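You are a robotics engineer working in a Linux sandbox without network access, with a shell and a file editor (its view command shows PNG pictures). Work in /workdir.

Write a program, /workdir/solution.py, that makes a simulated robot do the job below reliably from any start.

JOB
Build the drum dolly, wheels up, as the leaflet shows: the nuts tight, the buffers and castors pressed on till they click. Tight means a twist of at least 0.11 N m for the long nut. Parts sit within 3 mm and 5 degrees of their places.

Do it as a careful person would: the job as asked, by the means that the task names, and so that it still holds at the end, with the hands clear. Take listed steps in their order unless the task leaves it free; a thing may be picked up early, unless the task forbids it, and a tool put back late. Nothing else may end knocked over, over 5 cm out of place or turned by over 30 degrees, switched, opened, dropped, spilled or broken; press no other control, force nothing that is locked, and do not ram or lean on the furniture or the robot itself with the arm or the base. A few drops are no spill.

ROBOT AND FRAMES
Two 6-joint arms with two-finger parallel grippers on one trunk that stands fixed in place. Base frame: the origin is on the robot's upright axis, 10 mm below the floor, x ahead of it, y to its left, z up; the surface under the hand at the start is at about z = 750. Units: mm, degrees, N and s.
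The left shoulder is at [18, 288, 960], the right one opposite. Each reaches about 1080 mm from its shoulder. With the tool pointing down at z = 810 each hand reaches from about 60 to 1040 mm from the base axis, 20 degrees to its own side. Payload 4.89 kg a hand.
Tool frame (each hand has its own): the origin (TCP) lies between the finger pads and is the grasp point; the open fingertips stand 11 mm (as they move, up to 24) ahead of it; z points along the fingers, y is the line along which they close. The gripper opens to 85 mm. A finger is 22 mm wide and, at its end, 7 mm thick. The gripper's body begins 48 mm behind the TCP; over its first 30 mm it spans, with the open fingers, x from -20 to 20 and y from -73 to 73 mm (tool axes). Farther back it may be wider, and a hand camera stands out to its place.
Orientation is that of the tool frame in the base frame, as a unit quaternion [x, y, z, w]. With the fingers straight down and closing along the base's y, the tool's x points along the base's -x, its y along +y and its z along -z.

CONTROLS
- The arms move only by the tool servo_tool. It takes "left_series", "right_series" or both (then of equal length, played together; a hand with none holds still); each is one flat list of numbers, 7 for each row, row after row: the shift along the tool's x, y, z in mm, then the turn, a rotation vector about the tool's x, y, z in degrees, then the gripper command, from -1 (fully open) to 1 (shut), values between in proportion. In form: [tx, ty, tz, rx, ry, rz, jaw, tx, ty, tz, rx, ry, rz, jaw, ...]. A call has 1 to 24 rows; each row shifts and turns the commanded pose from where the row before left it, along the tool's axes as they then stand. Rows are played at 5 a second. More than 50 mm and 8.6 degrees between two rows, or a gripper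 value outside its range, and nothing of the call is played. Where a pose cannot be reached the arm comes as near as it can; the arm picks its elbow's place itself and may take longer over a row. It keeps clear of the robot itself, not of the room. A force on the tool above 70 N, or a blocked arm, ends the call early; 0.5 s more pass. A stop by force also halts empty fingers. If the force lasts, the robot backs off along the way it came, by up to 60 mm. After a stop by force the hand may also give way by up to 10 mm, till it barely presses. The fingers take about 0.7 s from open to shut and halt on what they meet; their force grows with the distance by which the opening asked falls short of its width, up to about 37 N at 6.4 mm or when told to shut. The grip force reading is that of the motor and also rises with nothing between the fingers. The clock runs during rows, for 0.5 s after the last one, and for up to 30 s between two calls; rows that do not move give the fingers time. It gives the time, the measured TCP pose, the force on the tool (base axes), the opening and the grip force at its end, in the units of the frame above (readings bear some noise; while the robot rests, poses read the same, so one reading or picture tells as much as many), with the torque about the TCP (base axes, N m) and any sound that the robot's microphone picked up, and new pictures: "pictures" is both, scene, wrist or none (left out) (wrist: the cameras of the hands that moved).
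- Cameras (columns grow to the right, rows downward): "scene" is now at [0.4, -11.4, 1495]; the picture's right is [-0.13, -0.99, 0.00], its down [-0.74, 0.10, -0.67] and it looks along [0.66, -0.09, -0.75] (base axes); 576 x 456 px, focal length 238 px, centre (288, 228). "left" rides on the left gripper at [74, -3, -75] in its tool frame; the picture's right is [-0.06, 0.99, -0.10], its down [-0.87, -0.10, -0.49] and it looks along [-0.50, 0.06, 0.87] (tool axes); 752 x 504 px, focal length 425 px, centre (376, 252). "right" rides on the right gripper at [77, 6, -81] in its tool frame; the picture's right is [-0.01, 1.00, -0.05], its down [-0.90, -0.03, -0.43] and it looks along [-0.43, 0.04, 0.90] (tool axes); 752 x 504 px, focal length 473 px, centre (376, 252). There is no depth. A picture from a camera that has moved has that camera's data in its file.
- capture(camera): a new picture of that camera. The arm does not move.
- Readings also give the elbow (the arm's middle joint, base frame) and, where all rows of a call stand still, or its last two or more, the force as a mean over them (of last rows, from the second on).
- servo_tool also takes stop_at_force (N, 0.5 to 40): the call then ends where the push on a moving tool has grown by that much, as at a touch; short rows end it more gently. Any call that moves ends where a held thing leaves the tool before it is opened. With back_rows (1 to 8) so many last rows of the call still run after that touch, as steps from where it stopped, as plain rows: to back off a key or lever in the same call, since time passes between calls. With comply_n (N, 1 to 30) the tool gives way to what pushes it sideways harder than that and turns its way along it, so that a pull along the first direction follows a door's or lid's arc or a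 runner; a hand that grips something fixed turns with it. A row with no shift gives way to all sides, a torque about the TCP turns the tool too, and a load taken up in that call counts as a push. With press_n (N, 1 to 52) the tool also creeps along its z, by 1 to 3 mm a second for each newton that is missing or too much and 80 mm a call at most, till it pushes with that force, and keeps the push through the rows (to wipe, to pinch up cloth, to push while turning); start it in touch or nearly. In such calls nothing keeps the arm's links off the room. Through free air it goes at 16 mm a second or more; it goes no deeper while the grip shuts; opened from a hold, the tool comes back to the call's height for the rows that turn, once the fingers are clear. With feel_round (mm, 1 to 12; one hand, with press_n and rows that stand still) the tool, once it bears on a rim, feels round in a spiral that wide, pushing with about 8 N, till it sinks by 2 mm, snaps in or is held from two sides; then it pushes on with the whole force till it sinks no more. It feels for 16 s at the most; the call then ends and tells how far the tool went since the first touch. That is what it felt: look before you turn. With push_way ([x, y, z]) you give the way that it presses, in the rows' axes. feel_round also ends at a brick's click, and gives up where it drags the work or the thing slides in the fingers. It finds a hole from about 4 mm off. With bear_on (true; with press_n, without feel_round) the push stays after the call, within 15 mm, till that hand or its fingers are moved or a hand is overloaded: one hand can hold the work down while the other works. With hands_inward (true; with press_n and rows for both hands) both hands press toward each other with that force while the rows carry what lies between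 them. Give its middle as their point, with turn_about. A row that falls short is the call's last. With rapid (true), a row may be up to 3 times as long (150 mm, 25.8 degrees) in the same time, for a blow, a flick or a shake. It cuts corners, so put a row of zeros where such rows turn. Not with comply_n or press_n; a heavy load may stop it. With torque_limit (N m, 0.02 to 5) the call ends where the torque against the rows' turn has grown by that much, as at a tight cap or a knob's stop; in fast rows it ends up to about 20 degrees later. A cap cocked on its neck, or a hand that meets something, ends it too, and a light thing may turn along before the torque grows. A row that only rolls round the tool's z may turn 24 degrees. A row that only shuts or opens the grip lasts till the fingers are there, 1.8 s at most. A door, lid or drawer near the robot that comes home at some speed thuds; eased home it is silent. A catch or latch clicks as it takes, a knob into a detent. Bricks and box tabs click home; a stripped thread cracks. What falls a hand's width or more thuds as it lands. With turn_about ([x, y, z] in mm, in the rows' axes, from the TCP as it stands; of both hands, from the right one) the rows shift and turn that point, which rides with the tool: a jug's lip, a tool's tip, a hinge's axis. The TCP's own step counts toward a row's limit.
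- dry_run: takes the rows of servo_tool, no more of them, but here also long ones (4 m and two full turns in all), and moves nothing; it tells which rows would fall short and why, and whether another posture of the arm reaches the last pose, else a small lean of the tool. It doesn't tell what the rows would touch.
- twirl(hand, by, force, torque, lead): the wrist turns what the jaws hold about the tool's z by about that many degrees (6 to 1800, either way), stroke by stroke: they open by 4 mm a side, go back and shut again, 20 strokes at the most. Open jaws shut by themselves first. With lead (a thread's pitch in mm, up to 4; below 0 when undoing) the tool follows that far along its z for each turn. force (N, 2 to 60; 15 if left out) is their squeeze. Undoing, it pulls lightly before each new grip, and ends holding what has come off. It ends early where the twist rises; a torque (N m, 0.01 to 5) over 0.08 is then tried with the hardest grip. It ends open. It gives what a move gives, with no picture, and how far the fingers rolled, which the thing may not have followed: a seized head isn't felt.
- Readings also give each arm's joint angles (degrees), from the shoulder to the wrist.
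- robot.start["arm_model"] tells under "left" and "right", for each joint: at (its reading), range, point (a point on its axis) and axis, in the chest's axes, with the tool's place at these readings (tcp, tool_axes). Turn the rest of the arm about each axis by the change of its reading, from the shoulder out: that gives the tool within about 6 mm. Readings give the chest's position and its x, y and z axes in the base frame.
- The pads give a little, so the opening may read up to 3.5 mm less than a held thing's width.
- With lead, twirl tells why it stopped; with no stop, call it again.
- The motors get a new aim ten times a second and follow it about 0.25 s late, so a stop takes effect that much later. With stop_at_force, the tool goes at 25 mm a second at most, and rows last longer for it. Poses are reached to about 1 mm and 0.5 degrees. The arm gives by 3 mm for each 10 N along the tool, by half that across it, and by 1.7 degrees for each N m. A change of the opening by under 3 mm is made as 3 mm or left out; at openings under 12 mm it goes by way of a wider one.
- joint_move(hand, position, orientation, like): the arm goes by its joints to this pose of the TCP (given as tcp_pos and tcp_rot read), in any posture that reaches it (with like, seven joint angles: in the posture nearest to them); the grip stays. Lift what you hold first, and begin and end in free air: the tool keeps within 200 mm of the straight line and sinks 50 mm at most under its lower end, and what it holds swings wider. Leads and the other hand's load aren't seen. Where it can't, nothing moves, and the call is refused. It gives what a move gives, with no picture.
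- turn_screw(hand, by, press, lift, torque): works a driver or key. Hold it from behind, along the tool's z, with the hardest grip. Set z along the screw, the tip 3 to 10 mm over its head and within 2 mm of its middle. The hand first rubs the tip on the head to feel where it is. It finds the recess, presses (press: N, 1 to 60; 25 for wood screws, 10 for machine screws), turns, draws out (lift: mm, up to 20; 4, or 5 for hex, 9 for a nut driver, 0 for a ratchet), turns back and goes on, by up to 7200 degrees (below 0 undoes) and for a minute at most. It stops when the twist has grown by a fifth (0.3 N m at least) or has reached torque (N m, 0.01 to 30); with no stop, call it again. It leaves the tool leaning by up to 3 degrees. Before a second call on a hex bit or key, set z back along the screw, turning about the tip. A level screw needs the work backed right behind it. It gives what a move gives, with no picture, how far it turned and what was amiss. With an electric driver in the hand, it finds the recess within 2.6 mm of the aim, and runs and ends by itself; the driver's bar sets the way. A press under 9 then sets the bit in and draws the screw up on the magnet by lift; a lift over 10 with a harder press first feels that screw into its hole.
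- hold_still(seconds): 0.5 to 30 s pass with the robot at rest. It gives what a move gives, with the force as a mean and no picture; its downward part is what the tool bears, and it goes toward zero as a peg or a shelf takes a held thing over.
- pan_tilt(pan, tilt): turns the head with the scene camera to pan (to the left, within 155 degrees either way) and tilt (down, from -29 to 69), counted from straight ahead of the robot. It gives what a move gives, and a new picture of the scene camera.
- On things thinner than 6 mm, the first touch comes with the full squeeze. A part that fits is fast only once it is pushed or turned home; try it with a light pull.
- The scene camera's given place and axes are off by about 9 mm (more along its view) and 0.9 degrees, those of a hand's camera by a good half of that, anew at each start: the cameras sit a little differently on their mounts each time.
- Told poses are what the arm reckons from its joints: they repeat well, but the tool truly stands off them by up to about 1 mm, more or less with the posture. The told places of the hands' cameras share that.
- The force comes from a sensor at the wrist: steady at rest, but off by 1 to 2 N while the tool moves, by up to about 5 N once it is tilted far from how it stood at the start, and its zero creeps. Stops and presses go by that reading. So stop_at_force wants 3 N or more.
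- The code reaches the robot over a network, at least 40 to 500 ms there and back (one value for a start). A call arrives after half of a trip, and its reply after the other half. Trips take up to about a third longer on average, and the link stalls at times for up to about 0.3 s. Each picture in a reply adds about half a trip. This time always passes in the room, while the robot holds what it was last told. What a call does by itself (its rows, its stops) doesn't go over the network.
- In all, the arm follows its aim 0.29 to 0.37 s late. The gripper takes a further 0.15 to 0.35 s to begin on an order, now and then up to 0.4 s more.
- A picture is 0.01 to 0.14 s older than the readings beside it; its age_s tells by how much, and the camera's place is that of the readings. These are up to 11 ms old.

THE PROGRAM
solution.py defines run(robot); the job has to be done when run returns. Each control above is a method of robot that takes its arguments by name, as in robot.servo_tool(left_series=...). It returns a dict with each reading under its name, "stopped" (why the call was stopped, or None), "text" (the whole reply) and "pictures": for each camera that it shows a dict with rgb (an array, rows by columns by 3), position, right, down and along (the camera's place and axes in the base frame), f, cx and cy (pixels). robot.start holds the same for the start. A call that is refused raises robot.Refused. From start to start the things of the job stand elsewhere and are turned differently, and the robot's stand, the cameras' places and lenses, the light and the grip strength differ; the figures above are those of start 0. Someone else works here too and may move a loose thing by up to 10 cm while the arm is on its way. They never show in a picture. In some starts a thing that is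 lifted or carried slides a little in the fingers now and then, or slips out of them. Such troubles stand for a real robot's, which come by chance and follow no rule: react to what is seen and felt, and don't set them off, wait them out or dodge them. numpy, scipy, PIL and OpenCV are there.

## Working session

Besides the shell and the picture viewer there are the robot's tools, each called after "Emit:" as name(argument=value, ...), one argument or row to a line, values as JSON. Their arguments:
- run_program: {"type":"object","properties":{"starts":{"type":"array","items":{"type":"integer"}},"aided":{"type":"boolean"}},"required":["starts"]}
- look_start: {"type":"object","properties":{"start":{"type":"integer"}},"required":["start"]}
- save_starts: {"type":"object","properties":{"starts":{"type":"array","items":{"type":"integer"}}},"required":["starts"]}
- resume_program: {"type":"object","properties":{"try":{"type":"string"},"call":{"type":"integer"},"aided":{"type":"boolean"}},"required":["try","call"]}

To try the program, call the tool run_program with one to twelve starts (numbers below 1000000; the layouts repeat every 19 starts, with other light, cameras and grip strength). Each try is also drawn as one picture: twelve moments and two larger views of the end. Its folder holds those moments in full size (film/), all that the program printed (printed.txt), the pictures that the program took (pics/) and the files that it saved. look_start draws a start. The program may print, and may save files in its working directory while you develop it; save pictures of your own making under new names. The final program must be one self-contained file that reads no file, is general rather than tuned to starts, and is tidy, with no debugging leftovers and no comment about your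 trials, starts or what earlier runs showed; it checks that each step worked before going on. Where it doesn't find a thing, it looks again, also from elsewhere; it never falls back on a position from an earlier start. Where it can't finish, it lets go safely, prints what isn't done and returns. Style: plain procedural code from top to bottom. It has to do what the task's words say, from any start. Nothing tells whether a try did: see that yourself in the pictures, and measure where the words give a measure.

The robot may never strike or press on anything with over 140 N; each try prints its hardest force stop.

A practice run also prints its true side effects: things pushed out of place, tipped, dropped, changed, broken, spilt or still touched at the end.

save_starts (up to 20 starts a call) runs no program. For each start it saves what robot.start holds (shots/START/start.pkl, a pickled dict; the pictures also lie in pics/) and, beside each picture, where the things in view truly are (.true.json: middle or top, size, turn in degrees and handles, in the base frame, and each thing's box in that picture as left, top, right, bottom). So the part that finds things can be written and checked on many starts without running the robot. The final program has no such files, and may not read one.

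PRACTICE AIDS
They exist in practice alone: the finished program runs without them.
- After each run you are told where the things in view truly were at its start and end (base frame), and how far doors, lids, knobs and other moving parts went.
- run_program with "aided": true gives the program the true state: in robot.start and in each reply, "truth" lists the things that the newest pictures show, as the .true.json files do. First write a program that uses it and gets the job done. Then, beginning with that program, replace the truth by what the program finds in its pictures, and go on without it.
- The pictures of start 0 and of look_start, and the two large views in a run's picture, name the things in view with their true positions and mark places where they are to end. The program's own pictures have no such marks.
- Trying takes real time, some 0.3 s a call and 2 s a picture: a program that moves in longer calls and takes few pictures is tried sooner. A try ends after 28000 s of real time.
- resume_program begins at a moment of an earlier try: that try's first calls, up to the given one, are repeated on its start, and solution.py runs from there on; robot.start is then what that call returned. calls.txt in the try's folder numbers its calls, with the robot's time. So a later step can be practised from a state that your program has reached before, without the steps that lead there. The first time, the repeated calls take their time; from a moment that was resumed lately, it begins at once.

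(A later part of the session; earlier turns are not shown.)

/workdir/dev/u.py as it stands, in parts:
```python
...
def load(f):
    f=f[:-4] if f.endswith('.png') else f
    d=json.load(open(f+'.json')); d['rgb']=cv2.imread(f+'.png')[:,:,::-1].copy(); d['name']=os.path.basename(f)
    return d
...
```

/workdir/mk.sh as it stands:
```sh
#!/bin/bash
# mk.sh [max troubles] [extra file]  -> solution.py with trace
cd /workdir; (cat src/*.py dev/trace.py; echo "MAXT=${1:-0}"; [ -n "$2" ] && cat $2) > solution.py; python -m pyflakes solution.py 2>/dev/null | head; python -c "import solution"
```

View /workdir/runs/028_start314/film.png

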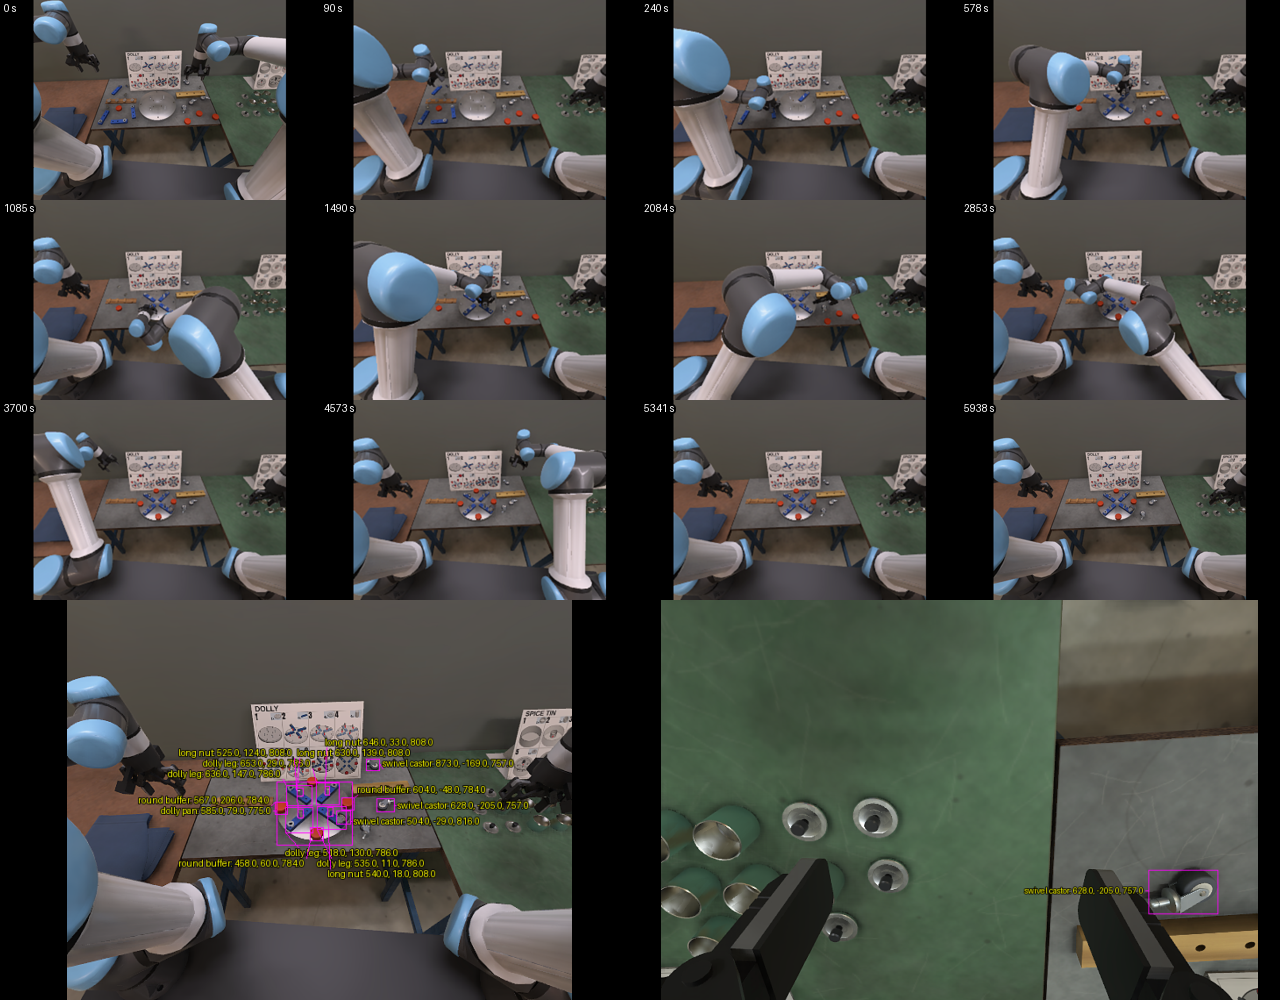

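```bash
cd /workdir; cat dev/boot.py; echo ------; cat dev/trace.py; echo -----; cat dev/mont.py; echo ----; cat src/b_shapes.py | sed -n 60,125p; cat src/c_things.py
```

```text
import pickle, time
np.set_printoptions(precision=2, suppress=True, linewidth=160)
def boot(robot):
    world.robot, world.reading = robot, robot.start
    world.arms = {h: read_arm(robot.start, h) for h in HANDS}
    world.jaws = {h: 85.0 for h in HANDS}
    world.mounts = {h: np.eye(4) for h in HANDS}
    world.loads = {h: None for h in HANDS}
    world.fixtures=[]; world.parts=[]
class Spy:
    """logs calls and gathers truth"""
    def __init__(s,robot): s.r=robot; s.start=robot.start; s.Refused=robot.Refused; s.n=0; s.truth=robot.start.get('truth',[])
    def __getattr__(s,name):
        def f(**k):
            r=getattr(s.r,name)(**k); s.n+=1
            if r.get('truth'): s.truth=r['truth']
            extra={a:b for a,b in r.items() if not a.startswith(('left_','right_','chest','head','left joints','right joints')) and a not in('text','pictures','truth','t','stops so far') and not a.startswith('stopped in') and b}
            if 'stopped' in extra: extra['stopped']=extra['stopped'][:110]
            if extra: print('   [%d %s t=%s]'%(s.n,name,r.get('t')),extra)
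            return r
        return f
def state(h,tag=''):
    r=world.reading; print('#%d'%world.robot.n,tag,tool(h)[:3,3],'F',r[h+'_force'],'M',r[h+'_ft_torque'],'w',r[h+'_width'],r[h+'_grip_force'],'t',r['t'])
def tr(name,near):
    T=[t for t in world.robot.truth if name in t['name']]
    if T:
        t=min(T,key=lambda t:length(np.array(t['centre'])-near)); print('   truth',name,t['centre'],t['yaw'],t['tilt'],t['foot_top_z'])
------


# ======== TRACE (development only)
import pickle, time, functools, traceback
np.set_printoptions(precision=1, suppress=True, linewidth=200)
class Spy:
    def __init__(s,robot): s.r=robot; s.start=robot.start; s.Refused=robot.Refused; s.n=0; s.truth=robot.start.get('truth',[]); s.t=0
    def __getattr__(s,name):
        def f(**k):
            s.n+=1; r=getattr(s.r,name)(**k); s.t=r.get('t',s.t)
            if r.get('truth'): s.truth=r['truth']
            extra={a:b for a,b in r.items() if not a.startswith(('left_','right_','chest','head','left joints','right joints')) and a not in('text','pictures','truth','t','stops so far') and not a.startswith('stopped in') and b}
            if 'stopped' in extra: extra['stopped']=extra['stopped'][:110]
            if extra: print('      [%d %s t=%s]'%(s.n,name,r.get('t')),str(extra)[:300])
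            return r
        return f
def P(*a): print('#%d t%.0f'%(world.robot.n,world.robot.t),*a)
def tru(part,at=None):
    at=middle(part) if at is None else at
    T=[t for t in world.robot.truth if part.kind in t['name']]
    if not T: return ''
    t=min(T,key=lambda t:length(np.array(t['centre'])-at))
    c=from_shape(part,part.shape.corners); z=np.array([c[:,2].min(),c[:,2].max()])
    return 'TRUE d=%s dz=%s yaw %s tilt %s'%(at-t['centre'],z-t['foot_top_z'],t['yaw'],t['tilt']) if length(at-t['centre'])<25 else 'TRUE ?'
def desc(p): return '%s %s yaw %.1f tilt %.1f'%(p.kind,middle(p),heading(p.pose[:,0]),angle(p.pose[:3,2],Z))
def hs(h): r=world.reading; return '%s F%s w%s'%(tool(h)[:3,3],np.array(r[h+'_force']),r[h+'_width'])
def after(name,f):
    g=globals()[name]
    @functools.wraps(g)
    def w(*a,**k):
        r=g(*a,**k)
        try: f(r,*a,**k)
        except Exception: traceback.print_exc()
        return r
    globals()[name]=w
def before(name,f):
    g=globals()[name]
    @functools.wraps(g)
    def w(*a,**k):
        f(*a,**k); return g(*a,**k)
    globals()[name]=w
def shot(name,view,things):
    c=project(view,middle(things[0]))[0]; half=130; k=2; x0,y0=int(c[0])-half,int(c[1])-half
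    im=cv2.resize(cv2.warpAffine(view.rgb[:,:,::-1].copy(),np.float32([[1,0,-x0],[0,1,-y0]]),(2*half,2*half)),None,fx=k,fy=k,interpolation=cv2.INTER_CUBIC)
    for t in things:
        for u,v in project(view,visible_edges(t,view,obstacles(t))[0])[0]: cv2.circle(im,(int((u-x0+.5)*k),int((v-y0+.5)*k)),1,(0,255,0),-1)
    cv2.imwrite('d%04d_%s.jpg'%(world.robot.n,name),im[::-1,::-1])
LAST=Record(score=0)
def _fit(r,*a,**k): LAST.score=r
after('fit',_fit)
BF=[]; ML=[]
after('best_fit',lambda r,*a,**k:ML.append(r))
after('best_fit',lambda r,*a,**k:BF.append(r) or BF.__delitem__(slice(0,-2)))
after('find_pan',lambda r,*a:P('find_pan %.2f'%r.score))
after('plan_nudge',lambda r,p:P('NUDGE',r and (r[0],r[1][:3,3],r[2])))
after('low_route',lambda r,*a:setattr(LAST,'low',r if a[-1]>100 else 0))
after('clear_path',lambda r,h,w,*a:w is getattr(LAST,'low',0) and not r and (P('LOW ROUTE FAILED'),setattr(world,'dgoal',w[-1]),dump('route')))
def _view(r,hand): r.n=world.robot.n; LAST.view=r
after('snap',_view)
def dump(tag):
    pickle.dump({k:v for k,v in vars(world).items() if k not in('robot','reading','views')}|{'reading':{k:v for k,v in world.reading.items() if k!='pictures'}},open('w%04d_%s.pkl'%(world.robot.n,tag),'wb'))
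after('learn_bench',lambda r,v:P('bench z %.1f scale %.3f pan %.2f leaflet %.2f'%(world.table,world.scale,world.pan.score,world.leaflet.score),desc(world.pan),np.ptp(world.bench.shape.corners,axis=0)))
def _stock(r,*a,**k):
    P('stock',{k:missing(k) for k in ORDER},[(w.kind,round(w.score,2)) for w in world.woodwork]); dump('stock')
    print('    ',' | '.join('%s %s %.2f%s'%(p.kind,middle(p).round(),p.score,'' if p.flat else ' ASKEW') for p in world.parts if not p.done))
after('take_stock',_stock)
after('refit',lambda r,t,v,**k:P('   refit',r,'%.2f %.2f'%(BF[0].score,BF[1].score),len(v),desc(t),tru(t)))
def _ins(r,p,*a,**k): P('inspect',desc(p),tru(p)); shot('ins_'+p.kind,LAST.view,[p]); dump('ins')
after('inspect',_ins)
after('bore_evidence',lambda r,n,e,v:P('   bore',e,'%.1f'%r))
after('plan_move',lambda r,p:P('plan NONE') if not r else P('plan',r.hand,'seat',r.goal.seat,'yaw',getattr(r.goal,'yaw',None),'cost %.1f lean %.0f width %.1f'%(r.cost,angle((p.pose@inverse(r.grip))[:3,2],-Z),r.width),np.array(r.openings),'point in tool',apply(r.grip,r.point*p.scale)))
after('grip',lambda r,h,p,w:P('grip',hs(h),'wanted',p[:3,3],'%.1f'%w))
def _ml0(h,v):
    del ML[:]; LAST.grip=world.loads[h].grip; world.dv=Record(**{**vars(v),'tensor':None}); world.dt=world.robot.truth; dump('load'); del world.dv,world.dt
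before('measure_load',_ml0)
def _ml(r,h,v,*a):
    l=world.loads[h]; P('load w%.1f moved'%opening(h),apply(l.grip,l.part.shape.middle)-apply(LAST.grip,l.part.shape.middle),'turn',LAST.grip[:3,:3]@turn_between(LAST.grip,l.grip),'scores',' '.join('%.2f'%b.score for b in ML),'by ',desc(l.part),tru(l.part)); shot('load_'+l.part.kind,v,[l.part,world.pan])
after('measure_load',_ml)
after('settle',lambda r,h,p:P('settle',hs(h),'off',tool(h)[:3,3]-p[:3,3],turn_between(p,tool(h))))
after('push_down',lambda r,h,f,s,**k:P('push',f,'%.1fs'%s,k,hs(h)))
def _cs(r,p,*a): P('seated %.2f'%BF[-1].score,BF[-1].pose[:3,3]-seat_pose(p.kind,p.seat)[:3,3],desc(p),tru(p)); shot('seat_'+p.kind,LAST.view,[p,world.pan])
after('check_seat',_cs)
def _done(r,p): P('=== DONE',p.kind,p.seat,'real %.0f'%(time.time()-T0)); dump('done')
after('fasten',_done)
class Stop(BaseException): pass
_init=Trouble.__init__
def _tr(s,msg):
    Exception.__init__(s,msg); P('!!! TROUBLE',msg,'last fit %.2f'%LAST.score,[f.name for f in traceback.extract_stack()[-12:-1] if f.name not in('w','run','<module>','_run_code','_run_module_as_main')]); dump('trouble'); LAST.troubles=getattr(LAST,'troubles',0)+1
    if LAST.troubles>MAXT: raise Stop
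Trouble.__init__=_tr
_run=run
def run(robot):
    global T0; T0=time.time(); LAST.troubles=0
    try: _run(Spy(robot))
    except Stop: pass
    print(' '*3000)
    P('END troubles',LAST.troubles,'real %.0f'%(time.time()-T0))
-----
#!/usr/bin/env python3
# mont.py out cols scale files...   (hand pictures turned upright unless NOROT)
import sys,cv2,os,numpy as np
out,cols,sc=sys.argv[1],int(sys.argv[2]),float(sys.argv[3])
ims=[]
crop=os.environ.get('CROP')
for f in sys.argv[4:]:
    im=cv2.imread(f)
    if crop:
        a,b,c,d=map(int,crop.split(',')); im=im[b:d,a:c]
    if os.environ.get('ROT'): im=im[::-1,::-1]
    im=cv2.resize(im,None,fx=sc,fy=sc,interpolation=cv2.INTER_AREA if sc<1 else cv2.INTER_CUBIC)
    cv2.putText(im,os.path.basename(f)[:-4],(3,14),0,0.45,(0,255,255),1)
    ims.append(im)
H=max(i.shape[0] for i in ims);W=max(i.shape[1] for i in ims)
rows=(len(ims)+cols-1)//cols
M=np.zeros((rows*H,cols*W,3),np.uint8)
for k,im in enumerate(ims): M[k//cols*H:k//cols*H+im.shape[0],k%cols*W:k%cols*W+im.shape[1]]=im
cv2.imwrite(out,M)
----

def on_pan(radius, degrees, height=0.0):
    return turn(Z, degrees) @ [radius, 0, height]


def pan_shape():
    solids = [turned([(140.5, 0), (139, PAN_TOP - 1.8), (131, PAN_TOP)], sides=90)]
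    for quarter in range(0, 360, 90):
        for radius, top, bevel, at in ((3.9, STUD_TOP, 0.8, on_pan(72, quarter + 45)),
                                       (3.0, PIN_TOP, 1.3, on_pan(40, quarter + 45)),
                                       (3.9, RIM_PIN_TOP, 1.5, on_pan(122.2, quarter))):
            solids.append(turned([(radius, PAN_TOP), (radius, top - bevel), (radius - bevel, top)], at, sides=12))
    return union(solids)


def leg_shape():
    """The origin is under the stud's hole; x points to the socket."""
    return union([box((-45.6, 63.6), (-12.8, 12.8), (0, LEG_TOP)),
                  turned([(11.7, LEG_TOP), (11.7, SOCKET_TOP)], (SOCKET_AT, 0, 0))],
                 [ring(3.6, [-32, 0, LEG_TOP]), ring(4.6, [0, 0, LEG_TOP]), ring(5.4, [SOCKET_AT, 0, SOCKET_TOP]),
                  ring(3.6, [-32, 0, 0], -Z), ring(4.6, [0, 0, 0], -Z)])


def nut_shape():
    """The origin is its middle; only the lower end is open."""
    return union([turned([(9.8, 0.8 - NUT_HALF), (9.8, NUT_HALF - 0.8)], sides=6)], [ring(4.2, -NUT_HALF * Z, -Z)])


def castor_shape():
    """The origin is under the collar, on the stem's axis; the wheel trails toward x."""
    fork = [(-11.8, 9), (11.8, 9), (19, 30.9), (15.2, 39.9), (10.5, 40.9), (4.2, 38.7)]
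    tyre = [(radius, side * half) for radius, half in ((16.7, 8.7), (19.1, 7.7), (20.1, 5.3)) for side in (-1, 1)]
    solids = [turned([(3, -STEM), (4.4, 2 - STEM), (5, 4 - STEM), (5, 0)], sides=12),
              turned([(12, 0), (14, 2), (14, 6.5), (12.5, 9)]), turned(tyre, WHEEL, turn(X, 90), 28)]
    rings = []
    for side in (-1, 1):
        solids.append(solid(np.array([(x, side * y, z) for x, z in fork for y in (10.2, 11.7)])))
        rings += [ring(12.5, WHEEL + side * 9 * Y, side * Y, 24), ring(3.9, WHEEL + side * 12 * Y, side * Y, 10)]
    return union(solids, rings, [solid(np.vstack([plate.corners for plate in solids[-2:]]))])


def leaflet_shape():
    """It leans back from the origin; its printed rules count as edges."""
    slope, face = np.array([0.485, 0, 1]), unit(np.array([-1, 0, 0.485]))
    rules = [[*(slope * h + y * Y), *unit(slope), *face, *face, 1, 8] for y in (-99, 0, 99) for h in range(14, 240, 8)]
    rules += [[*(slope * 126 + y * Y), *Y, *face, *face, 1, 8] for y in range(-196, 197, 8)]
    side = [(2, 0), (2, 4), (131, 270), (140, 270), (160, 4), (160, 0)]
    return union([solid(np.array([(x, y, z) for x, z in side for y in (-205, 205)], float))], [np.array(rules)])


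SHAPES = {
    "leaflet": leaflet_shape(),
    "block": union([box((-117, 117), (-25.5, 25.5), (0, 26))], [ring(6, [x, 0, 26]) for x in (-89, -29.7, 29.7, 89)]),
    "strip": union([box((-110, 110), (-21, 21), (0, 7.5))]
                   + [box((x - 6.6, x + 6.6), (-18.8, 18.8), (7.5, 16.5)) for x in (-84, -28, 28, 84)]),
    "pan": pan_shape(), "leg": leg_shape(), "nut": nut_shape(), "castor": castor_shape(),
    "washer": union([turned([(13.1, 0), (13.1, WASHER_TOP)])], [ring(4.7, WASHER_TOP * Z)]),
    "buffer": union([turned([(21.3, 0), (22, 15.7), (21, 19.2), (10, BUFFER_TOP)], sides=32)], [ring(4.5, 0 * Z, -Z)]),
}


def new_part(kind, pose, scale=None):
    return Record(kind=kind, shape=SHAPES[kind], pose=pose, scale=scale or world.scale,
                  flat=True, seat=None, done=False, failures=0, moves=0)


def to_shape(thing, points):
    return (points - thing.pose[:3, 3]) @ thing.pose[:3, :3] / thing.scale


def from_shape(thing, points):
    return apply(thing.pose, np.asarray(points, float) * thing.scale)


def middle(thing):
    return from_shape(thing, thing.shape.middle)
```

```bash
cd /workdir; ls runs/028_start314/pics | sed -n '600,660p' | tr '\n' ' '; echo; grep -n twirl runs/028_start314/calls.txt | tail -3; cat runs/028_start314/pics/$(ls runs/028_start314/pics | grep json | sed -n 300p)
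```

```text
1899_left.png 1900_right.json 1900_right.png 1902_left.json 1902_left.png 1903_right.json 1903_right.png 1905_left.json 1905_left.png 1906_right.json 1906_right.png 1909_right.json 1909_right.png 1912_left.json 1912_left.png 1914_left.json 1914_left.png 1918_right.json 1918_right.png 1922_left.json 1922_left.png 1926_right.json 1926_right.png 1928_right.json 1928_right.png 1931_left.json 1931_left.png 1933_left.json 1933_left.png 1935_left.json 1935_left.png 1938_right.json 1938_right.png 1940_right.json 1940_right.png 194_left.json 194_left.png 1954_left.json 1954_left.png 1955_right.json 1955_right.png 1957_left.json 1957_left.png 1958_right.json 1958_right.png 1960_left.json 1960_left.png 1961_right.json 1961_right.png 1963_left.json 1963_left.png 1964_right.json 1964_right.png 1966_left.json 1966_left.png 1967_right.json 1967_right.png 1969_left.json 1969_left.png 1970_right.json 1970_right.png 
658:658 1763.7 s twirl
949:949 2443.4 s twirl
950:950 2513.4 s twirl
{"position": [465.2, 374.6, 1028.5], "right": [-0.0169, 0.9574, -0.2882], "down": [0.9249, 0.1245, 0.3592], "along": [0.3797, -0.2606, -0.8877], "f": 446.1, "cx": 376.0, "cy": 252.0, "age_s": 0.023}
```

```bash
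cd /workdir; python - <<'E'
import glob,json,os,re
fs=sorted(glob.glob('runs/028_start314/pics/*.json'),key=lambda f:int(os.path.basename(f).split('_')[0]))
calls=[l.split() for l in open('runs/028_start314/calls.txt')]
import numpy as np
for f in fs:
    n=int(os.path.basename(f).split('_')[0])
    if n<1050: continue
    j=json.load(open(f)); p=np.array(j['position']); a=np.array(j['along'])
    hit=p+a*(800-p[2])/a[2]
    if np.linalg.norm(hit[:2]-[585,79])<190 and p[2]<990: print(os.path.basename(f),calls[n-1][1],p,hit.round())
E
cat src/i_bench.py | sed -n 1,170p | grep -n "def " ; grep -n "def refit_seat" -A22 solution.py; grep -n "def seat_pose" -A18 solution.py; grep -n "^ENTRY\|^PROUD\|^STEM\|SOCKET_TOP *[,=]" solution.py
```

```text
1057_right.json 2703.5 [663.2  94.3 989.4] [681.  82. 800.]
1059_right.json 2707.0 [562.4 153.  948.9] [673.  85. 800.]
1073_right.json 2732.8 [492.7 192.9 909.8] [547. 198. 800.]
1085_left.json 2756.6 [464.9 159.4 961.1] [588. 164. 800.]
1088_left.json 2761.9 [505.  157.7 941.1] [547. 198. 800.]
1097_left.json 2774.2 [481.3 105.2 960. ] [585. 170. 800.]
1111_right.json 2800.8 [529.6 -40.7 909. ] [582. -49. 800.]
1118_right.json 2815.3 [591.3  -5.6 989.1] [611. -10. 800.]
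1120_right.json 2818.9 [472.4  -6.2 949. ] [602. -10. 800.]
1123_right.json 2829.4 [529.4 -63.8 933.8] [595. -54. 800.]
1131_right.json 2853.1 [589.7  -5.1 989.7] [611.  -9. 800.]
1133_right.json 2858.8 [472.   -6.6 948.3] [601.  -9. 800.]
1147_left.json 2900.9 [379.1  53.6 917.1] [426.  63. 800.]
1154_left.json 2917.7 [514.2  62.8 989.4] [522.  67. 800.]
1156_left.json 2926.1 [392.4  62.4 960.9] [514.  67. 800.]
1159_left.json 2932.2 [395.5  13.1 941.7] [438.  53. 800.]
1164_left.json 2939.5 [515.2  69.4 989.8] [520.  78. 800.]
1166_left.json 2942.2 [408.6   8.8 960.4] [512.  74. 800.]
1175_right.json 2951.2 [532.5 213.6 970.5] [659. 136. 800.]
1295_right.json 3261.3 [702.3  42.9 970.3] [631. 173. 800.]
1438_right.json 3610.5 [518.6 -45.3 989.3] [454.  -1. 800.]
1442_right.json 3619.8 [518.7 -47.  947. ] [469. -11. 800.]
1448_right.json 3639.6 [423.2  68.5 969.9] [549.  -8. 800.]
1460_right.json 3654.7 [423.1  69.  971. ] [549.  -8. 800.]
1468_right.json 3666.1 [639.5 274.2 970.6] [637. 126. 800.]
1590_right.json 3952.5 [532.  212.4 970.2] [659. 135. 800.]
1706_right.json 4251.3 [532.  213.2 970.8] [658. 136. 800.]
1812_left.json 4525.7 [513.   65.2 967.1] [673.  59. 800.]
1824_right.json 4540.4 [641.  274.6 971. ] [637. 126. 800.]
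2013_right.json 4967.7 [532.5 213.4 969.7] [659. 136. 800.]
2131_right.json 5248.3 [532.1 213.  969.4] [659. 135. 800.]
2321_right.json 5683.2 [532.  213.5 969.2] [659. 135. 800.]
6:def silhouettes(view, things):
16:def tops():
22:def explain(view):
32:def bench_tint(view):
40:def cue(view, kind):
56:def from_above(views, images, height, screens):
69:def peak(chart):
73:def find_bench_height(spots):
83:def find_leaflet(views, spots):
104:def find_pan(views, scales):
125:def find_bench(views):
130:    def edge(direction, nearest, farthest, beside):
147:def inside_bench(places):
154:def find_woodwork(views):
1131:def refit_seat(kind, seat, views):
1132-    """Updates the pan and, where a part of this kind bears on it, the leg at this seat; False if the pan is gone."""
1133-    if not refit(world.pan, views):
1134-        return False
1135-    if kind in ("nut", "castor"):
1136-        refit(seated("leg")[seat], views)
1137-    return True
1138-
1139-
1140-def supports(kind, spot):
1141-    """The heights of the tops near the spot, each with the orientations that a part of this kind may have on it."""
1142-    turns = resting_turns(kind, min(15, 400 / SHAPES[kind].radius))
1143-    levels = {world.table: turns}
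1144-    for thing in tops():
1145-        for body in thing.shape.solids:
1146-            top = from_shape(thing, body.corners)[:, 2].max().round(1)
1147-            if body.radius > 18 and gap_to([*spot[:2], top - 2], [thing]) < 12:
1148-                levels[top] = turns
1149-                if (kind, thing.kind) == ("castor", "block"):
1150-                    levels[top - STEM * world.scale] = [turn(Z, yaw) for yaw in range(0, 360, 10)]
1151-    return levels.items()
1152-
1153-
1079:def seat_pose(kind, seat):
1080-    """Where the part sits on the pan once it is home."""
1081-    if kind == "castor":
1082-        leg = seated("leg")[seat]
1083-        return frame(from_shape(leg, [SOCKET_AT, 0, SOCKET_TOP]), turn(Z, heading(leg.pose[:, 0])))
1084-    radius, degrees = (122.2, 90 * seat) if kind == "buffer" else (72, 90 * seat + 45)
1085-    height = PAN_TOP + {"washer": LEG_TOP, "nut": LEG_TOP + WASHER_TOP + NUT_HALF}.get(kind, 0)
1086-    return world.pan.pose @ frame(on_pan(radius, degrees, height) * world.scale, turn(Z, degrees))
1087-
1088-
1089-def set_pan(pose):
1090-    """The pan is now at this pose, and with it all that is on it."""
1091-    for part in world.parts:
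1092-        if part.seat is not None:
1093-            part.pose = pose @ inverse(world.pan.pose) @ part.pose
1094-    world.pan.pose = pose
1095-
1096-
1097-def joined(thing, riders):
141:LEG_TOP, SOCKET_TOP, SOCKET_AT = 16.3, 24.0, 48.0
1447:PROUD = {"leg": 0, "washer": 0, "nut": 7.3, "buffer": 1.2, "castor": 1.3}
1448:ENTRY = {"leg": STUD_TOP - PAN_TOP, "washer": STUD_TOP - PAN_TOP - LEG_TOP, "nut": 5.5,Traceback (most recent call last):
  File "<stdin>", line 10, in <module>
IndexError: list index out of range
```

```bash
cd /workdir; P=runs/028_start314/pics; ROT=1 python dev/mont.py v/c314.png 3 0.66 $P/1175_right.png $P/1295_right.png $P/1468_right.png $P/1590_right.png $P/1706_right.png $P/1824_right.png;  ls $P/*.png | sed 's/.*\///' | sort -n | awk -F_ '$1>1166 && $1<1210' | tr '\n' ' '; ./mk.sh 14; md5sum solution.py
```

```text
1169_right.png 1171_right.png 1173_right.png 1175_right.png 1178_right.png 1185_right.png cc0db700c2d3a97d88f84b6ddd512daa  solution.py
```

View /workdir/v/c314.png

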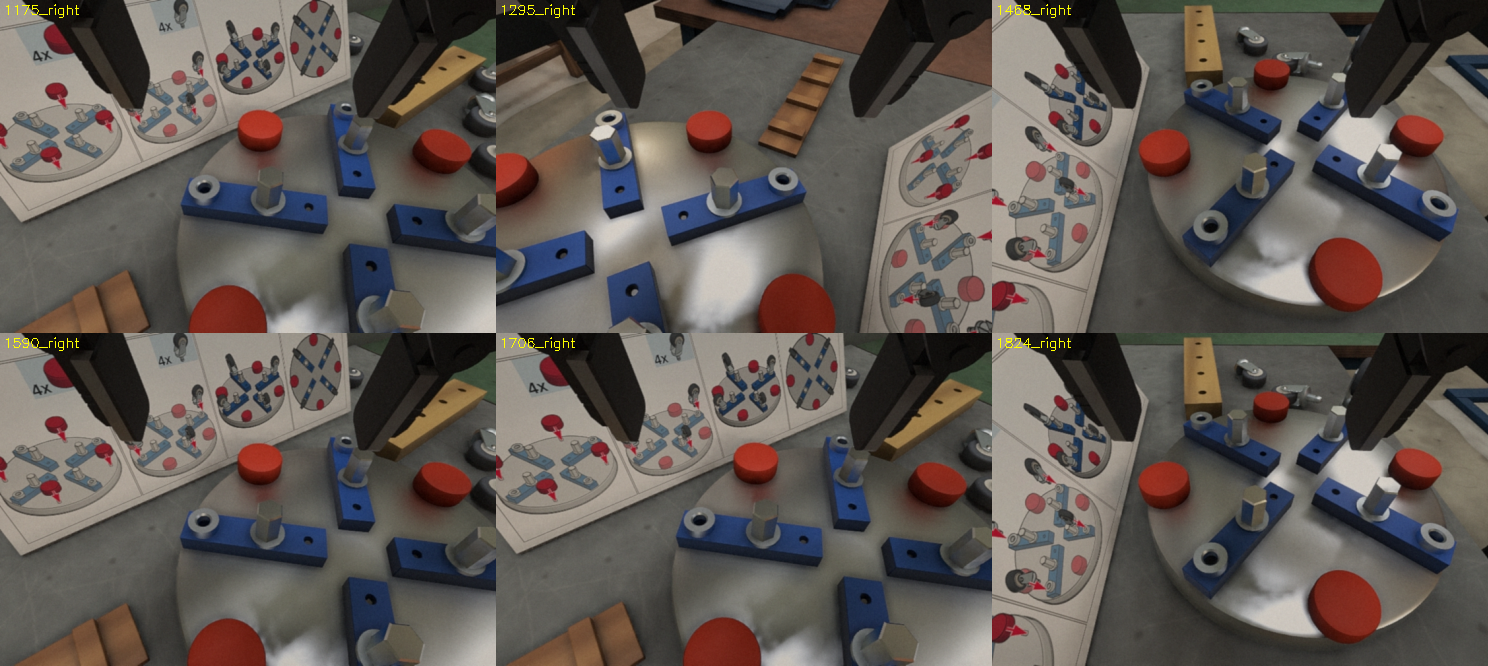

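```bash
cd /workdir; P=runs/028_start314/pics; for a in 1175 1295 1468 1590 1706 1824 2013 2131 2321; do ls $P/*.png | sed 's/.*\///' | sort -n | awk -F_ -v a=$a '$1>a && $1<a+75' | head -4| tr '\n' ' '; echo; done; sed -n 1185,1245p runs/028_start314/calls.txt | awk '{printf "%s:%s ",$1,$2}'; F=""; for a in 1175 1295 1468 1590 1706 1824; do F="$F $P/$(ls $P/*.png | sed 's/.*\///' | sort -n | awk -F_ -v a=$a '$1>a' | sed -n 2p)"; done; ROT=1 python dev/mont.py v/c314b.png 3 0.66 $F
```

```text
1178_right.png 1185_right.png 1232_left.png 1233_right.png 
1298_right.png 1305_right.png 1353_left.png 1354_right.png 
1471_right.png 1479_right.png 1526_left.png 1527_right.png 
1593_right.png 1600_right.png 1646_left.png 1647_right.png 
1710_right.png 1717_right.png 1764_left.png 1765_right.png 
1827_right.png 1834_right.png 1881_left.png 1882_right.png 
2016_right.png 2023_right.png 2072_left.png 2073_right.png 
2135_right.png 2142_right.png 2188_left.png 2189_right.png 
2324_right.png 2331_right.png 2378_left.png 2379_right.png 
1185:2963.6 1186:2963.9 1187:2966.9 1188:2967.1 1189:2967.3 1190:2972.1 1191:2977.5 1192:2977.6 1193:2983.5 1194:2986.7 1195:2989.9 1196:2990.0 1197:2993.2 1198:2993.4 1199:2997.0 1200:2997.2 1201:3001.6 1202:3005.2 1203:3005.3 1204:3009.2 1205:3014.8 1206:3016.0 1207:3016.1 1208:3022.2 1209:3027.8 1210:3031.9 1211:3032.1 1212:3035.9 1213:3036.1 1214:3040.2 1215:3040.3 1216:3045.2 1217:3048.8 1218:3048.9 1219:3077.2 1220:3077.3 1221:3079.9 1222:3080.0 1223:3084.2 1224:3084.4 1225:3086.7 1226:3086.8 1227:3089.1 1228:3091.9 1229:3092.1 1230:3093.2 1231:3095.4 1232:3097.6 1233:3099.2 1234:3105.3 1235:3109.5 1236:3109.7 1237:3111.9 1238:3113.3 1239:3117.9 1240:3119.4 1241:3124.2 1242:3125.8 1243:3130.6 1244:3132.1 1245:3137.1 
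```

View /workdir/v/c314b.png

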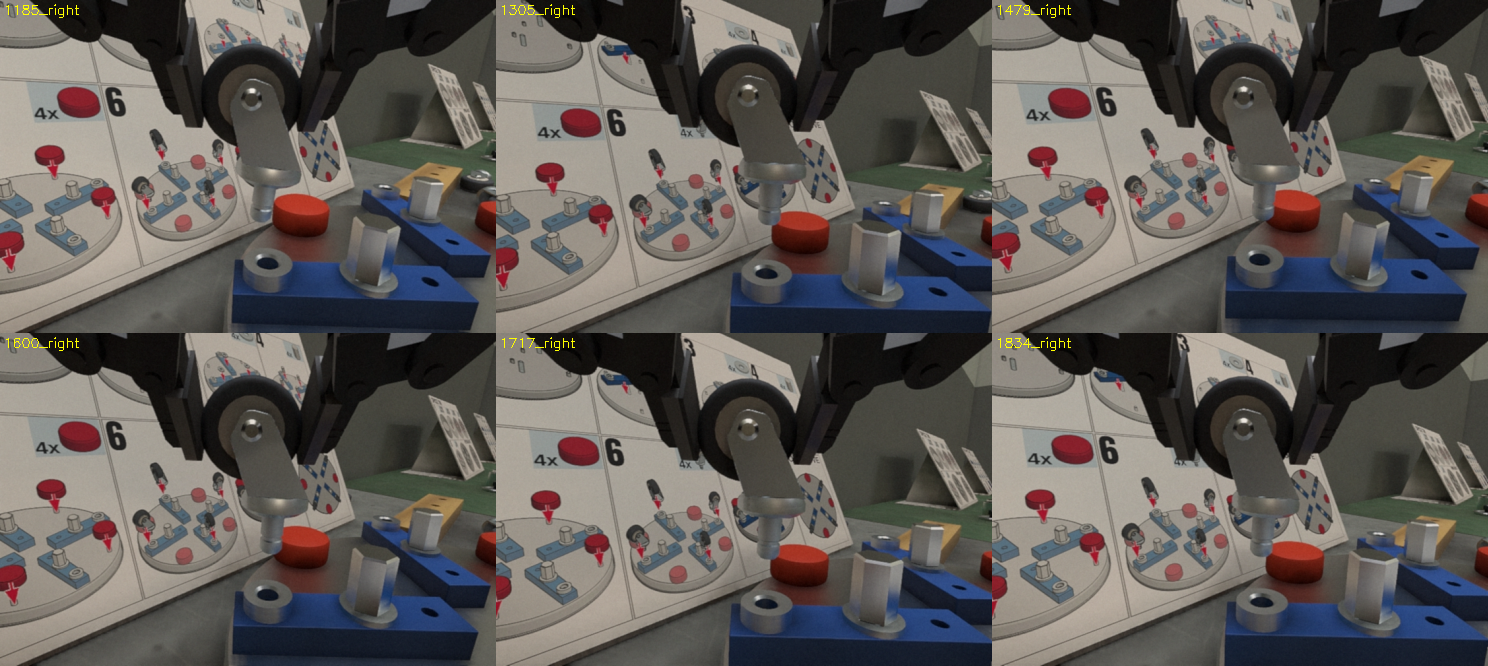

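Emit:
run_program(
  starts=[314,326,320,322],
  aided=true,
)

```text
start 314: the program ran to its end; ended at 5478 s after 2225 calls; force stops 0; side effects: dl castor3 is still touched; picture: runs/029_start314/film.png
truly, at the start (base frame, mm): dolly pan middle [584.0, 77.0, 775.0], turned -83.0 degrees; dolly leg middle [511.0, 255.0, 756.0], turned 18.0 degrees; thick washer middle [600.0, 472.0, 762.0], turned 93.0 degrees; dolly leg middle [421.0, 336.0, 756.0], turned -83.0 degrees; thick washer middle [610.0, 410.0, 762.0], turned -91.0 degrees; dolly leg middle [735.0, 452.0, 756.0], turned -20.0 degrees; thick washer middle [616.0, 347.0, 762.0], turned -86.0 degrees; dolly leg middle [449.0, 460.0, 756.0], turned 172.0 degrees; thick washer middle [621.0, 285.0, 762.0], turned 97.0 degrees; long nut middle [683.0, 361.0, 753.0], turned 158.0 degrees; swivel castor middle [873.0, -169.0, 757.0], turned -64.0 degrees; round buffer middle [523.0, -239.0, 754.0], turned -28.0 degrees; long nut middle [544.0, 467.0, 753.0], turned -137.0 degrees; swivel castor middle [676.0, -307.0, 757.0], turned 164.0 degrees; round buffer middle [501.0, -352.0, 754.0], turned -153.0 degrees; long nut middle [789.0, 373.0, 753.0], turned 48.0 degrees
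truly, at the end (base frame, mm): dolly pan middle [584.0, 78.0, 775.0], turned -83.0 degrees; dolly leg middle [638.0, 144.0, 786.0], turned 52.0 degrees; dolly leg middle [652.0, 25.0, 786.0], turned -38.0 degrees; thick washer middle [538.0, 18.0, 791.0], turned -98.0 degrees; dolly leg middle [517.0, 130.0, 786.0], turned 141.0 degrees; thick washer middle [631.0, 137.0, 791.0], turned -93.0 degrees; dolly leg middle [532.0, 11.0, 786.0], turned -129.0 degrees; thick washer middle [644.0, 31.0, 791.0], turned 89.0 degrees; long nut middle [538.0, 18.0, 808.0], turned -95.0 degrees; swivel castor middle [871.0, -172.0, 757.0], turned -64.0 degrees; round buffer middle [569.0, 205.0, 784.0], turned 11.0 degrees; long nut middle [644.0, 31.0, 808.0], turned -35.0 degrees; swivel castor middle [501.0, -29.0, 816.0], turned -128.0 degrees; round buffer middle [600.0, -50.0, 784.0], turned -149.0 degrees; long nut middle [631.0, 137.0, 808.0], turned -88.0 degrees; swivel castor middle [632.0, -207.0, 757.0], turned -164.0 degrees
                                                                                                                                                                                                                                                                                                                                                                                                                                                                                                                                                                                                                                                                                                                                                                                                                                                                                                                                                                                                                                                                                                                                                                                                                                                                                                                                                                                                         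                                                                                                                                                                                                                                                                                                                                                                                                                                                                                                                                                                                                                                                                                                                                                                                                                                                                                                                                                                                                                                                                                                                                                    
#2225 t5478 END troubles 15 real 5668

start 326: the program ran to its end; ended at 2534 s after 948 calls; force stops 0; side effects: none; picture: runs/029_start326/film.png
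truly, at the start (base frame, mm): dolly pan middle [652.0, -49.0, 770.0], turned -79.0 degrees; dolly leg middle [498.0, 165.0, 752.0], turned -90.0 degrees; thick washer middle [693.0, 278.0, 760.0], turned -43.0 degrees; dolly leg middle [596.0, 133.0, 752.0], turned -146.0 degrees; thick washer middle [709.0, 230.0, 760.0], turned 102.0 degrees; dolly leg middle [601.0, 256.0, 752.0], turned 170.0 degrees; thick washer middle [726.0, 179.0, 760.0], turned -64.0 degrees; dolly leg middle [589.0, 324.0, 752.0], turned -8.0 degrees; thick washer middle [745.0, 127.0, 760.0], turned -69.0 degrees; long nut middle [576.0, -297.0, 749.0], turned 27.0 degrees; swivel castor middle [826.0, -378.0, 753.0], turned -84.0 degrees; round buffer middle [562.0, -535.0, 751.0], turned 87.0 degrees; long nut middle [808.0, 125.0, 749.0], turned -92.0 degrees; swivel castor middle [653.0, -451.0, 753.0], turned -114.0 degrees; round buffer middle [862.0, -487.0, 751.0], turned -41.0 degrees; long nut middle [804.0, 264.0, 749.0], turned -99.0 degrees
truly, at the end (base frame, mm): dolly pan middle [652.0, -46.0, 770.0], turned -80.0 degrees; dolly leg middle [718.0, -92.0, 780.0], turned -35.0 degrees; dolly leg middle [608.0, -111.0, 780.0], turned -125.0 degrees; dolly leg middle [587.0, -1.0, 780.0], turned 146.0 degrees; thick washer middle [710.0, -86.0, 785.0], turned -68.0 degrees; dolly leg middle [698.0, 19.0, 780.0], turned 55.0 degrees; thick washer middle [612.0, -103.0, 785.0], turned -72.0 degrees; swivel castor middle [549.0, 25.0, 808.0], turned 146.0 degrees; round buffer middle [631.0, 71.0, 778.0], turned 100.0 degrees; long nut middle [612.0, -104.0, 800.0], turned -43.0 degrees; swivel castor middle [581.0, -149.0, 808.0], turned -124.0 degrees; round buffer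 middle [535.0, -67.0, 778.0], turned -31.0 degrees; long nut middle [710.0, -86.0, 800.0], turned 108.0 degrees; swivel castor middle [725.0, 58.0, 808.0], turned 55.0 degrees; round buffer middle [673.0, -163.0, 778.0], turned -22.0 degrees; swivel castor middle [756.0, -118.0, 808.0], turned -35.0 degrees
                                                                                                                                                                                                                                                                                                                                                                                                                                                                                                                                                                                                                                                                                                                                                                                                                                                                                                                                                                                                                                                                                                                                                                                                                                                                                                                                                                                                                                                                                                                                                                                                                                                                                                                                                                                                                                                                                                                                                                                                                                                                                                                                                                          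                                                                                                                                                                                                                                                                                                                                                                                     
#948 t2534 END troubles 2 real 3549

start 320: the program ran to its end; ended at 3851 s after 1342 calls; force stops 0; side effects: none; picture: runs/029_start320/film.png
truly, at the start (base frame, mm): dolly pan middle [724.0, -37.0, 771.0], turned -86.0 degrees; dolly leg middle [645.0, 138.0, 753.0], turned 3.0 degrees; thick washer middle [743.0, 358.0, 758.0], turned 94.0 degrees; dolly leg middle [638.0, 209.0, 753.0], turned -164.0 degrees; thick washer middle [748.0, 296.0, 758.0], turned 94.0 degrees; dolly leg middle [819.0, 312.0, 753.0], turned 114.0 degrees; thick washer middle [753.0, 234.0, 758.0], turned 94.0 degrees; dolly leg middle [646.0, 319.0, 753.0], turned 10.0 degrees; thick washer middle [757.0, 172.0, 758.0], turned 94.0 degrees; long nut middle [944.0, 241.0, 749.0], turned -24.0 degrees; swivel castor middle [964.0, -314.0, 754.0], turned 146.0 degrees; round buffer middle [750.0, -232.0, 751.0], turned 166.0 degrees; long nut middle [902.0, 370.0, 749.0], turned -172.0 degrees; swivel castor middle [678.0, -473.0, 754.0], turned 115.0 degrees; round buffer middle [776.0, -448.0, 751.0], turned -130.0 degrees; long nut middle [592.0, 367.0, 749.0], turned -155.0 degrees
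truly, at the end (base frame, mm): dolly pan middle [717.0, -31.0, 771.0], turned -86.0 degrees; dolly leg middle [781.0, -86.0, 781.0], turned -41.0 degrees; dolly leg middle [663.0, -94.0, 781.0], turned -130.0 degrees; dolly leg middle [654.0, 23.0, 781.0], turned 140.0 degrees; dolly leg middle [773.0, 32.0, 781.0], turned 49.0 degrees; long nut middle [669.0, -87.0, 803.0], turned 141.0 degrees; swivel castor middle [617.0, 55.0, 811.0], turned 138.0 degrees; round buffer middle [727.0, -156.0, 780.0], turned -161.0 degrees; long nut middle [661.0, 17.0, 803.0], turned 44.0 degrees; swivel castor middle [805.0, 69.0, 811.0], turned 49.0 degrees; round buffer middle [592.0, -41.0, 780.0], turned -97.0 degrees; long nut middle [765.0, 25.0, 803.0], turned -45.0 degrees; swivel castor middle [631.0, -132.0, 811.0], turned -130.0 degrees; round buffer middle [842.0, -22.0, 780.0], turned -20.0 degrees; long nut middle [773.0, -79.0, 803.0], turned 72.0 degrees; swivel castor middle [819.0, -118.0, 811.0], turned -40.0 degrees
                                                                                                                                                                                                                                                                                                                                                                                                                                                                                                                                                                                                                                                                                                                                                                                                                                                                                                                                                                                                                                                                                                                                                                                                                                                                                                                                                                                                            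                                                                                                                                                                                                                                                                                                                                                                                                                                                                                                                                                                                                                                                                                                                                                                                                                                                                                                                                                                                                                                                                                                                                                  
#1342 t3851 END troubles 7 real 4771

start 322: the program ran to its end; ended at 1898 s after 742 calls; force stops 0; side effects: none; picture: runs/029_start322/film.png
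truly, at the start (base frame, mm): dolly pan middle [675.0, -34.0, 777.0], turned -85.0 degrees; dolly leg middle [660.0, 185.0, 760.0], turned -5.0 degrees; thick washer middle [824.0, 371.0, 767.0], turned 85.0 degrees; dolly leg middle [667.0, 266.0, 760.0], turned -178.0 degrees; thick washer middle [820.0, 316.0, 767.0], turned 85.0 degrees; dolly leg middle [668.0, 348.0, 760.0], turned -144.0 degrees; thick washer middle [815.0, 260.0, 767.0], turned 85.0 degrees; dolly leg middle [952.0, 363.0, 760.0], turned -82.0 degrees; thick washer middle [811.0, 205.0, 767.0], turned 85.0 degrees; long nut middle [807.0, 148.0, 757.0], turned -21.0 degrees; swivel castor middle [599.0, -286.0, 761.0], turned -138.0 degrees; round buffer middle [544.0, -420.0, 758.0], turned -74.0 degrees; long nut middle [764.0, 343.0, 757.0], turned -70.0 degrees; swivel castor middle [771.0, -474.0, 761.0], turned -121.0 degrees; round buffer middle [676.0, -415.0, 758.0], turned -178.0 degrees; long nut middle [558.0, 240.0, 757.0], turned 37.0 degrees
truly, at the end (base frame, mm): dolly pan middle [674.0, -34.0, 777.0], turned -85.0 degrees; dolly leg middle [735.0, -84.0, 787.0], turned -40.0 degrees; thick washer middle [621.0, 10.0, 792.0], turned 75.0 degrees; dolly leg middle [625.0, -93.0, 787.0], turned -130.0 degrees; thick washer middle [630.0, -87.0, 792.0], turned 75.0 degrees; dolly leg middle [615.0, 15.0, 787.0], turned 140.0 degrees; thick washer middle [718.0, 19.0, 792.0], turned 76.0 degrees; dolly leg middle [724.0, 26.0, 787.0], turned 50.0 degrees; thick washer middle [727.0, -78.0, 792.0], turned 76.0 degrees; long nut middle [718.0, 20.0, 807.0], turned 161.0 degrees; swivel castor middle [596.0, -129.0, 815.0], turned -129.0 degrees; round buffer middle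 [663.0, 83.0, 786.0], turned -74.0 degrees; long nut middle [630.0, -87.0, 807.0], turned -79.0 degrees; swivel castor middle [579.0, 45.0, 815.0], turned 139.0 degrees; round buffer middle [558.0, -45.0, 786.0], turned -174.0 degrees; long nut middle [728.0, -78.0, 807.0], turned -78.0 degrees
                                                                                                                                                                                                                                                                                                                                                                                                                                                                                                                                                                                                                                                                                                                                                                                                                                                                                                                                                                                                                                                                                                                                                                                                                                                                                                                                                                                                                                                                                                                                                                                                                                                                                                                                                                                                                                                                                                                                                                                                                                                                                                                                                                                       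                                                                                                                                                                                                                                                                                                                                                                        
#742 t1898 END troubles 0 real 2698
```

```bash
cd /workdir; f=runs/029_start314/printed.txt; grep -n "TROUBLE" $f | cut -c1-120; for n in $(grep -n "castor does not go on last" $f | cut -d: -f1 | head -3); do echo; sed -n "$((n-14)),${n}p" $f | grep -v "refit True.*castor\|inspect" | cut -c1-230; done
```

```text
252:#455 t1320 !!! TROUBLE a nut does not go on last fit 0.46 ['mount_one', 'advance', 'thread_on']
309:#615 t1643 !!! TROUBLE a nut does not go on last fit 0.40 ['mount_one', 'advance', 'thread_on']
323:#694 t1809 !!! TROUBLE a nut could not be taken from where it lay last fit 0.68 ['mount_one', 'advance']
342:#781 t1988 !!! TROUBLE a nut is no longer where it was last fit 0.05 ['mount_one', 'advance', 'pick', 'aim_again']
483:#1077 t2694 !!! TROUBLE a castor does not go on last fit 0.65 ['mount_one', 'advance', 'thread_on']
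516:#1192 t2981 !!! TROUBLE a castor does not go on last fit 0.74 ['mount_one', 'advance', 'thread_on']
581:#1367 t3394 !!! TROUBLE a castor does not go on last fit 0.64 ['mount_one', 'advance', 'thread_on']
614:#1487 t3700 !!! TROUBLE a castor does not go on last fit 0.71 ['mount_one', 'advance', 'thread_on']
647:#1602 t3986 !!! TROUBLE a castor does not go on last fit 0.70 ['mount_one', 'advance', 'thread_on']
680:#1723 t4288 !!! TROUBLE a castor does not go on last fit 0.61 ['mount_one', 'advance', 'thread_on']
689:#1802 t4463 !!! TROUBLE a castor could not be taken from where it lay last fit 0.57 ['mount_one', 'advance']
722:#1919 t4746 !!! TROUBLE a castor does not go on last fit 0.72 ['mount_one', 'advance', 'thread_on']
756:#2037 t5036 !!! TROUBLE a castor does not go on last fit 0.74 ['mount_one', 'advance', 'thread_on']
766:#2111 t5200 !!! TROUBLE a castor could not be taken from where it lay last fit 0.50 ['mount_one', 'advance']
800:#2225 t5478 !!! TROUBLE a castor does not go on last fit 0.60 ['mount_one', 'advance', 'thread_on']

#1049 t2612 push 7 3.7s {} [658.5 198.1 863.3] F[2.9 1.1 6.2] w42.0
#1051 t2618 push 7 3.6s {} [657.6 197.9 864.7] F[2.5 1.6 6.1] w42.0
#1053 t2624 push 7 3.8s {} [656.5 196.1 862.4] F[2.7 1.4 5.9] w42.0
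#1055 t2630 push 7 3.5s {} [657.  194.6 862.8] F[3.  1.2 6. ] w42.0
#1057 t2636 push 7 3.6s {} [659.1 194.7 864. ] F[2.7 1.7 5.9] w42.0
#1059 t2642 push 7 3.7s {} [662.4 195.9 864. ] F[2.7 1.3 6.1] w42.0
#1061 t2649 push 7 3.7s {} [661.  198.8 863.7] F[2.3 1.5 6.1] w42.0
#1063 t2655 push 7 3.7s {} [659.4 199.7 862.5] F[2.3 1.3 5.7] w42.0
#1065 t2661 push 7 3.5s {} [657.4 199.4 864.3] F[2.6 1.5 5.8] w42.0
#1067 t2667 push 7 3.8s {} [654.6 199.  863.4] F[2.3 1.  5.9] w42.0
#1069 t2673 push 7 3.6s {} [654.8 195.6 862.1] F[2.5 1.4 5.8] w42.0
#1071 t2678 push 7 3.5s {} [655.3 194.7 864.5] F[2.6 1.7 5.9] w42.0
#1073 t2685 push 7 3.8s {} [656.6 191.9 862.5] F[2.  1.7 6. ] w42.0
#1075 t2690 push 7 3.5s {} [659.2 192.7 862.4] F[2.4 1.5 6. ] w42.0
#1077 t2694 !!! TROUBLE a castor does not go on last fit 0.65 ['mount_one', 'advance', 'thread_on']

#1164 t2893 push 7 4.0s {} [658.  197.9 860.9] F[3.2 1.6 6.8] w42.0
#1166 t2900 push 7 4.2s {} [655.4 197.3 859.6] F[2.9 1.5 6.8] w42.0
#1168 t2906 push 7 4.0s {} [655.9 196.1 858.1] F[3.  1.7 6.3] w42.0
#1170 t2912 push 7 3.8s {} [656.4 194.  859.4] F[3.  1.9 6.8] w42.0
#1172 t2918 push 7 4.0s {} [657.9 194.2 859.9] F[2.7 1.6 6.7] w42.0
#1174 t2925 push 7 4.0s {} [660.7 196.5 859.9] F[2.8 2.2 6.5] w42.0
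#1176 t2931 push 7 4.0s {} [660.  197.7 860.4] F[2.7 1.9 7.2] w42.0
#1178 t2938 push 7 4.1s {} [658.6 199.3 861.3] F[2.9 2.1 6.8] w42.0
#1180 t2944 push 7 4.2s {} [655.6 199.8 860.8] F[3.2 1.7 6.8] w42.0
#1182 t2951 push 7 4.2s {} [654.2 198.5 860.9] F[3.1 1.9 6.7] w42.0
#1184 t2957 push 7 4.2s {} [653.5 196.1 862.7] F[2.8 2.2 6.9] w42.0
#1186 t2964 push 7 4.4s {} [654.2 193.1 861. ] F[2.9 2.2 6.8] w42.0
#1188 t2971 push 7 4.2s {} [655.3 192.  862. ] F[3.3 2.3 6.7] w42.0
#1190 t2977 push 7 4.3s {} [658.9 192.2 861.4] F[2.9 1.7 6.8] w41.5
#1192 t2981 !!! TROUBLE a castor does not go on last fit 0.74 ['mount_one', 'advance', 'thread_on']

#1339 t3310 push 7 4.0s {} [659.3 196.8 865.3] F[3.4 0.5 6. ] w42.0
#1341 t3316 push 7 3.8s {} [657.5 195.6 864.5] F[3.2 0.9 6.1] w42.0
#1343 t3322 push 7 3.7s {} [656.5 195.3 866. ] F[3.2 1.  6.3] w42.0
#1345 t3328 push 7 3.9s {} [657.6 193.1 866. ] F[3.6 0.7 6.2] w42.0
#1347 t3334 push 7 3.9s {} [659.6 193.1 865. ] F[3.2 0.6 6.4] w42.0
#1349 t3340 push 7 3.7s {} [662.  195.3 865.5] F[3. 1. 6.] w42.0
#1351 t3346 push 7 3.8s {} [661.3 196.8 867.8] F[3.6 0.5 7.1] w42.0
#1353 t3353 push 7 4.1s {} [659.6 198.4 866.4] F[3.4 1.  6.3] w42.0
#1355 t3359 push 7 3.9s {} [657.8 198.2 866.2] F[3.6 0.8 6.7] w42.0
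#1357 t3365 push 7 3.9s {} [655.3 197.9 865.9] F[3.4 1.2 6.2] w42.0
#1359 t3372 push 7 3.9s {} [654.8 194.5 866.6] F[3.6 1.1 6.7] w42.0
#1361 t3378 push 7 3.9s {} [655.  192.7 865.6] F[3.6 1.6 6.2] w42.0
#1363 t3384 push 7 3.8s {} [657.5 191.  865.3] F[3.6 0.4 6.6] w42.0
#1365 t3390 push 7 3.8s {} [659.8 190.9 865.5] F[2.9 0.9 6.2] w42.0
#1367 t3394 !!! TROUBLE a castor does not go on last fit 0.64 ['mount_one', 'advance', 'thread_on']
```

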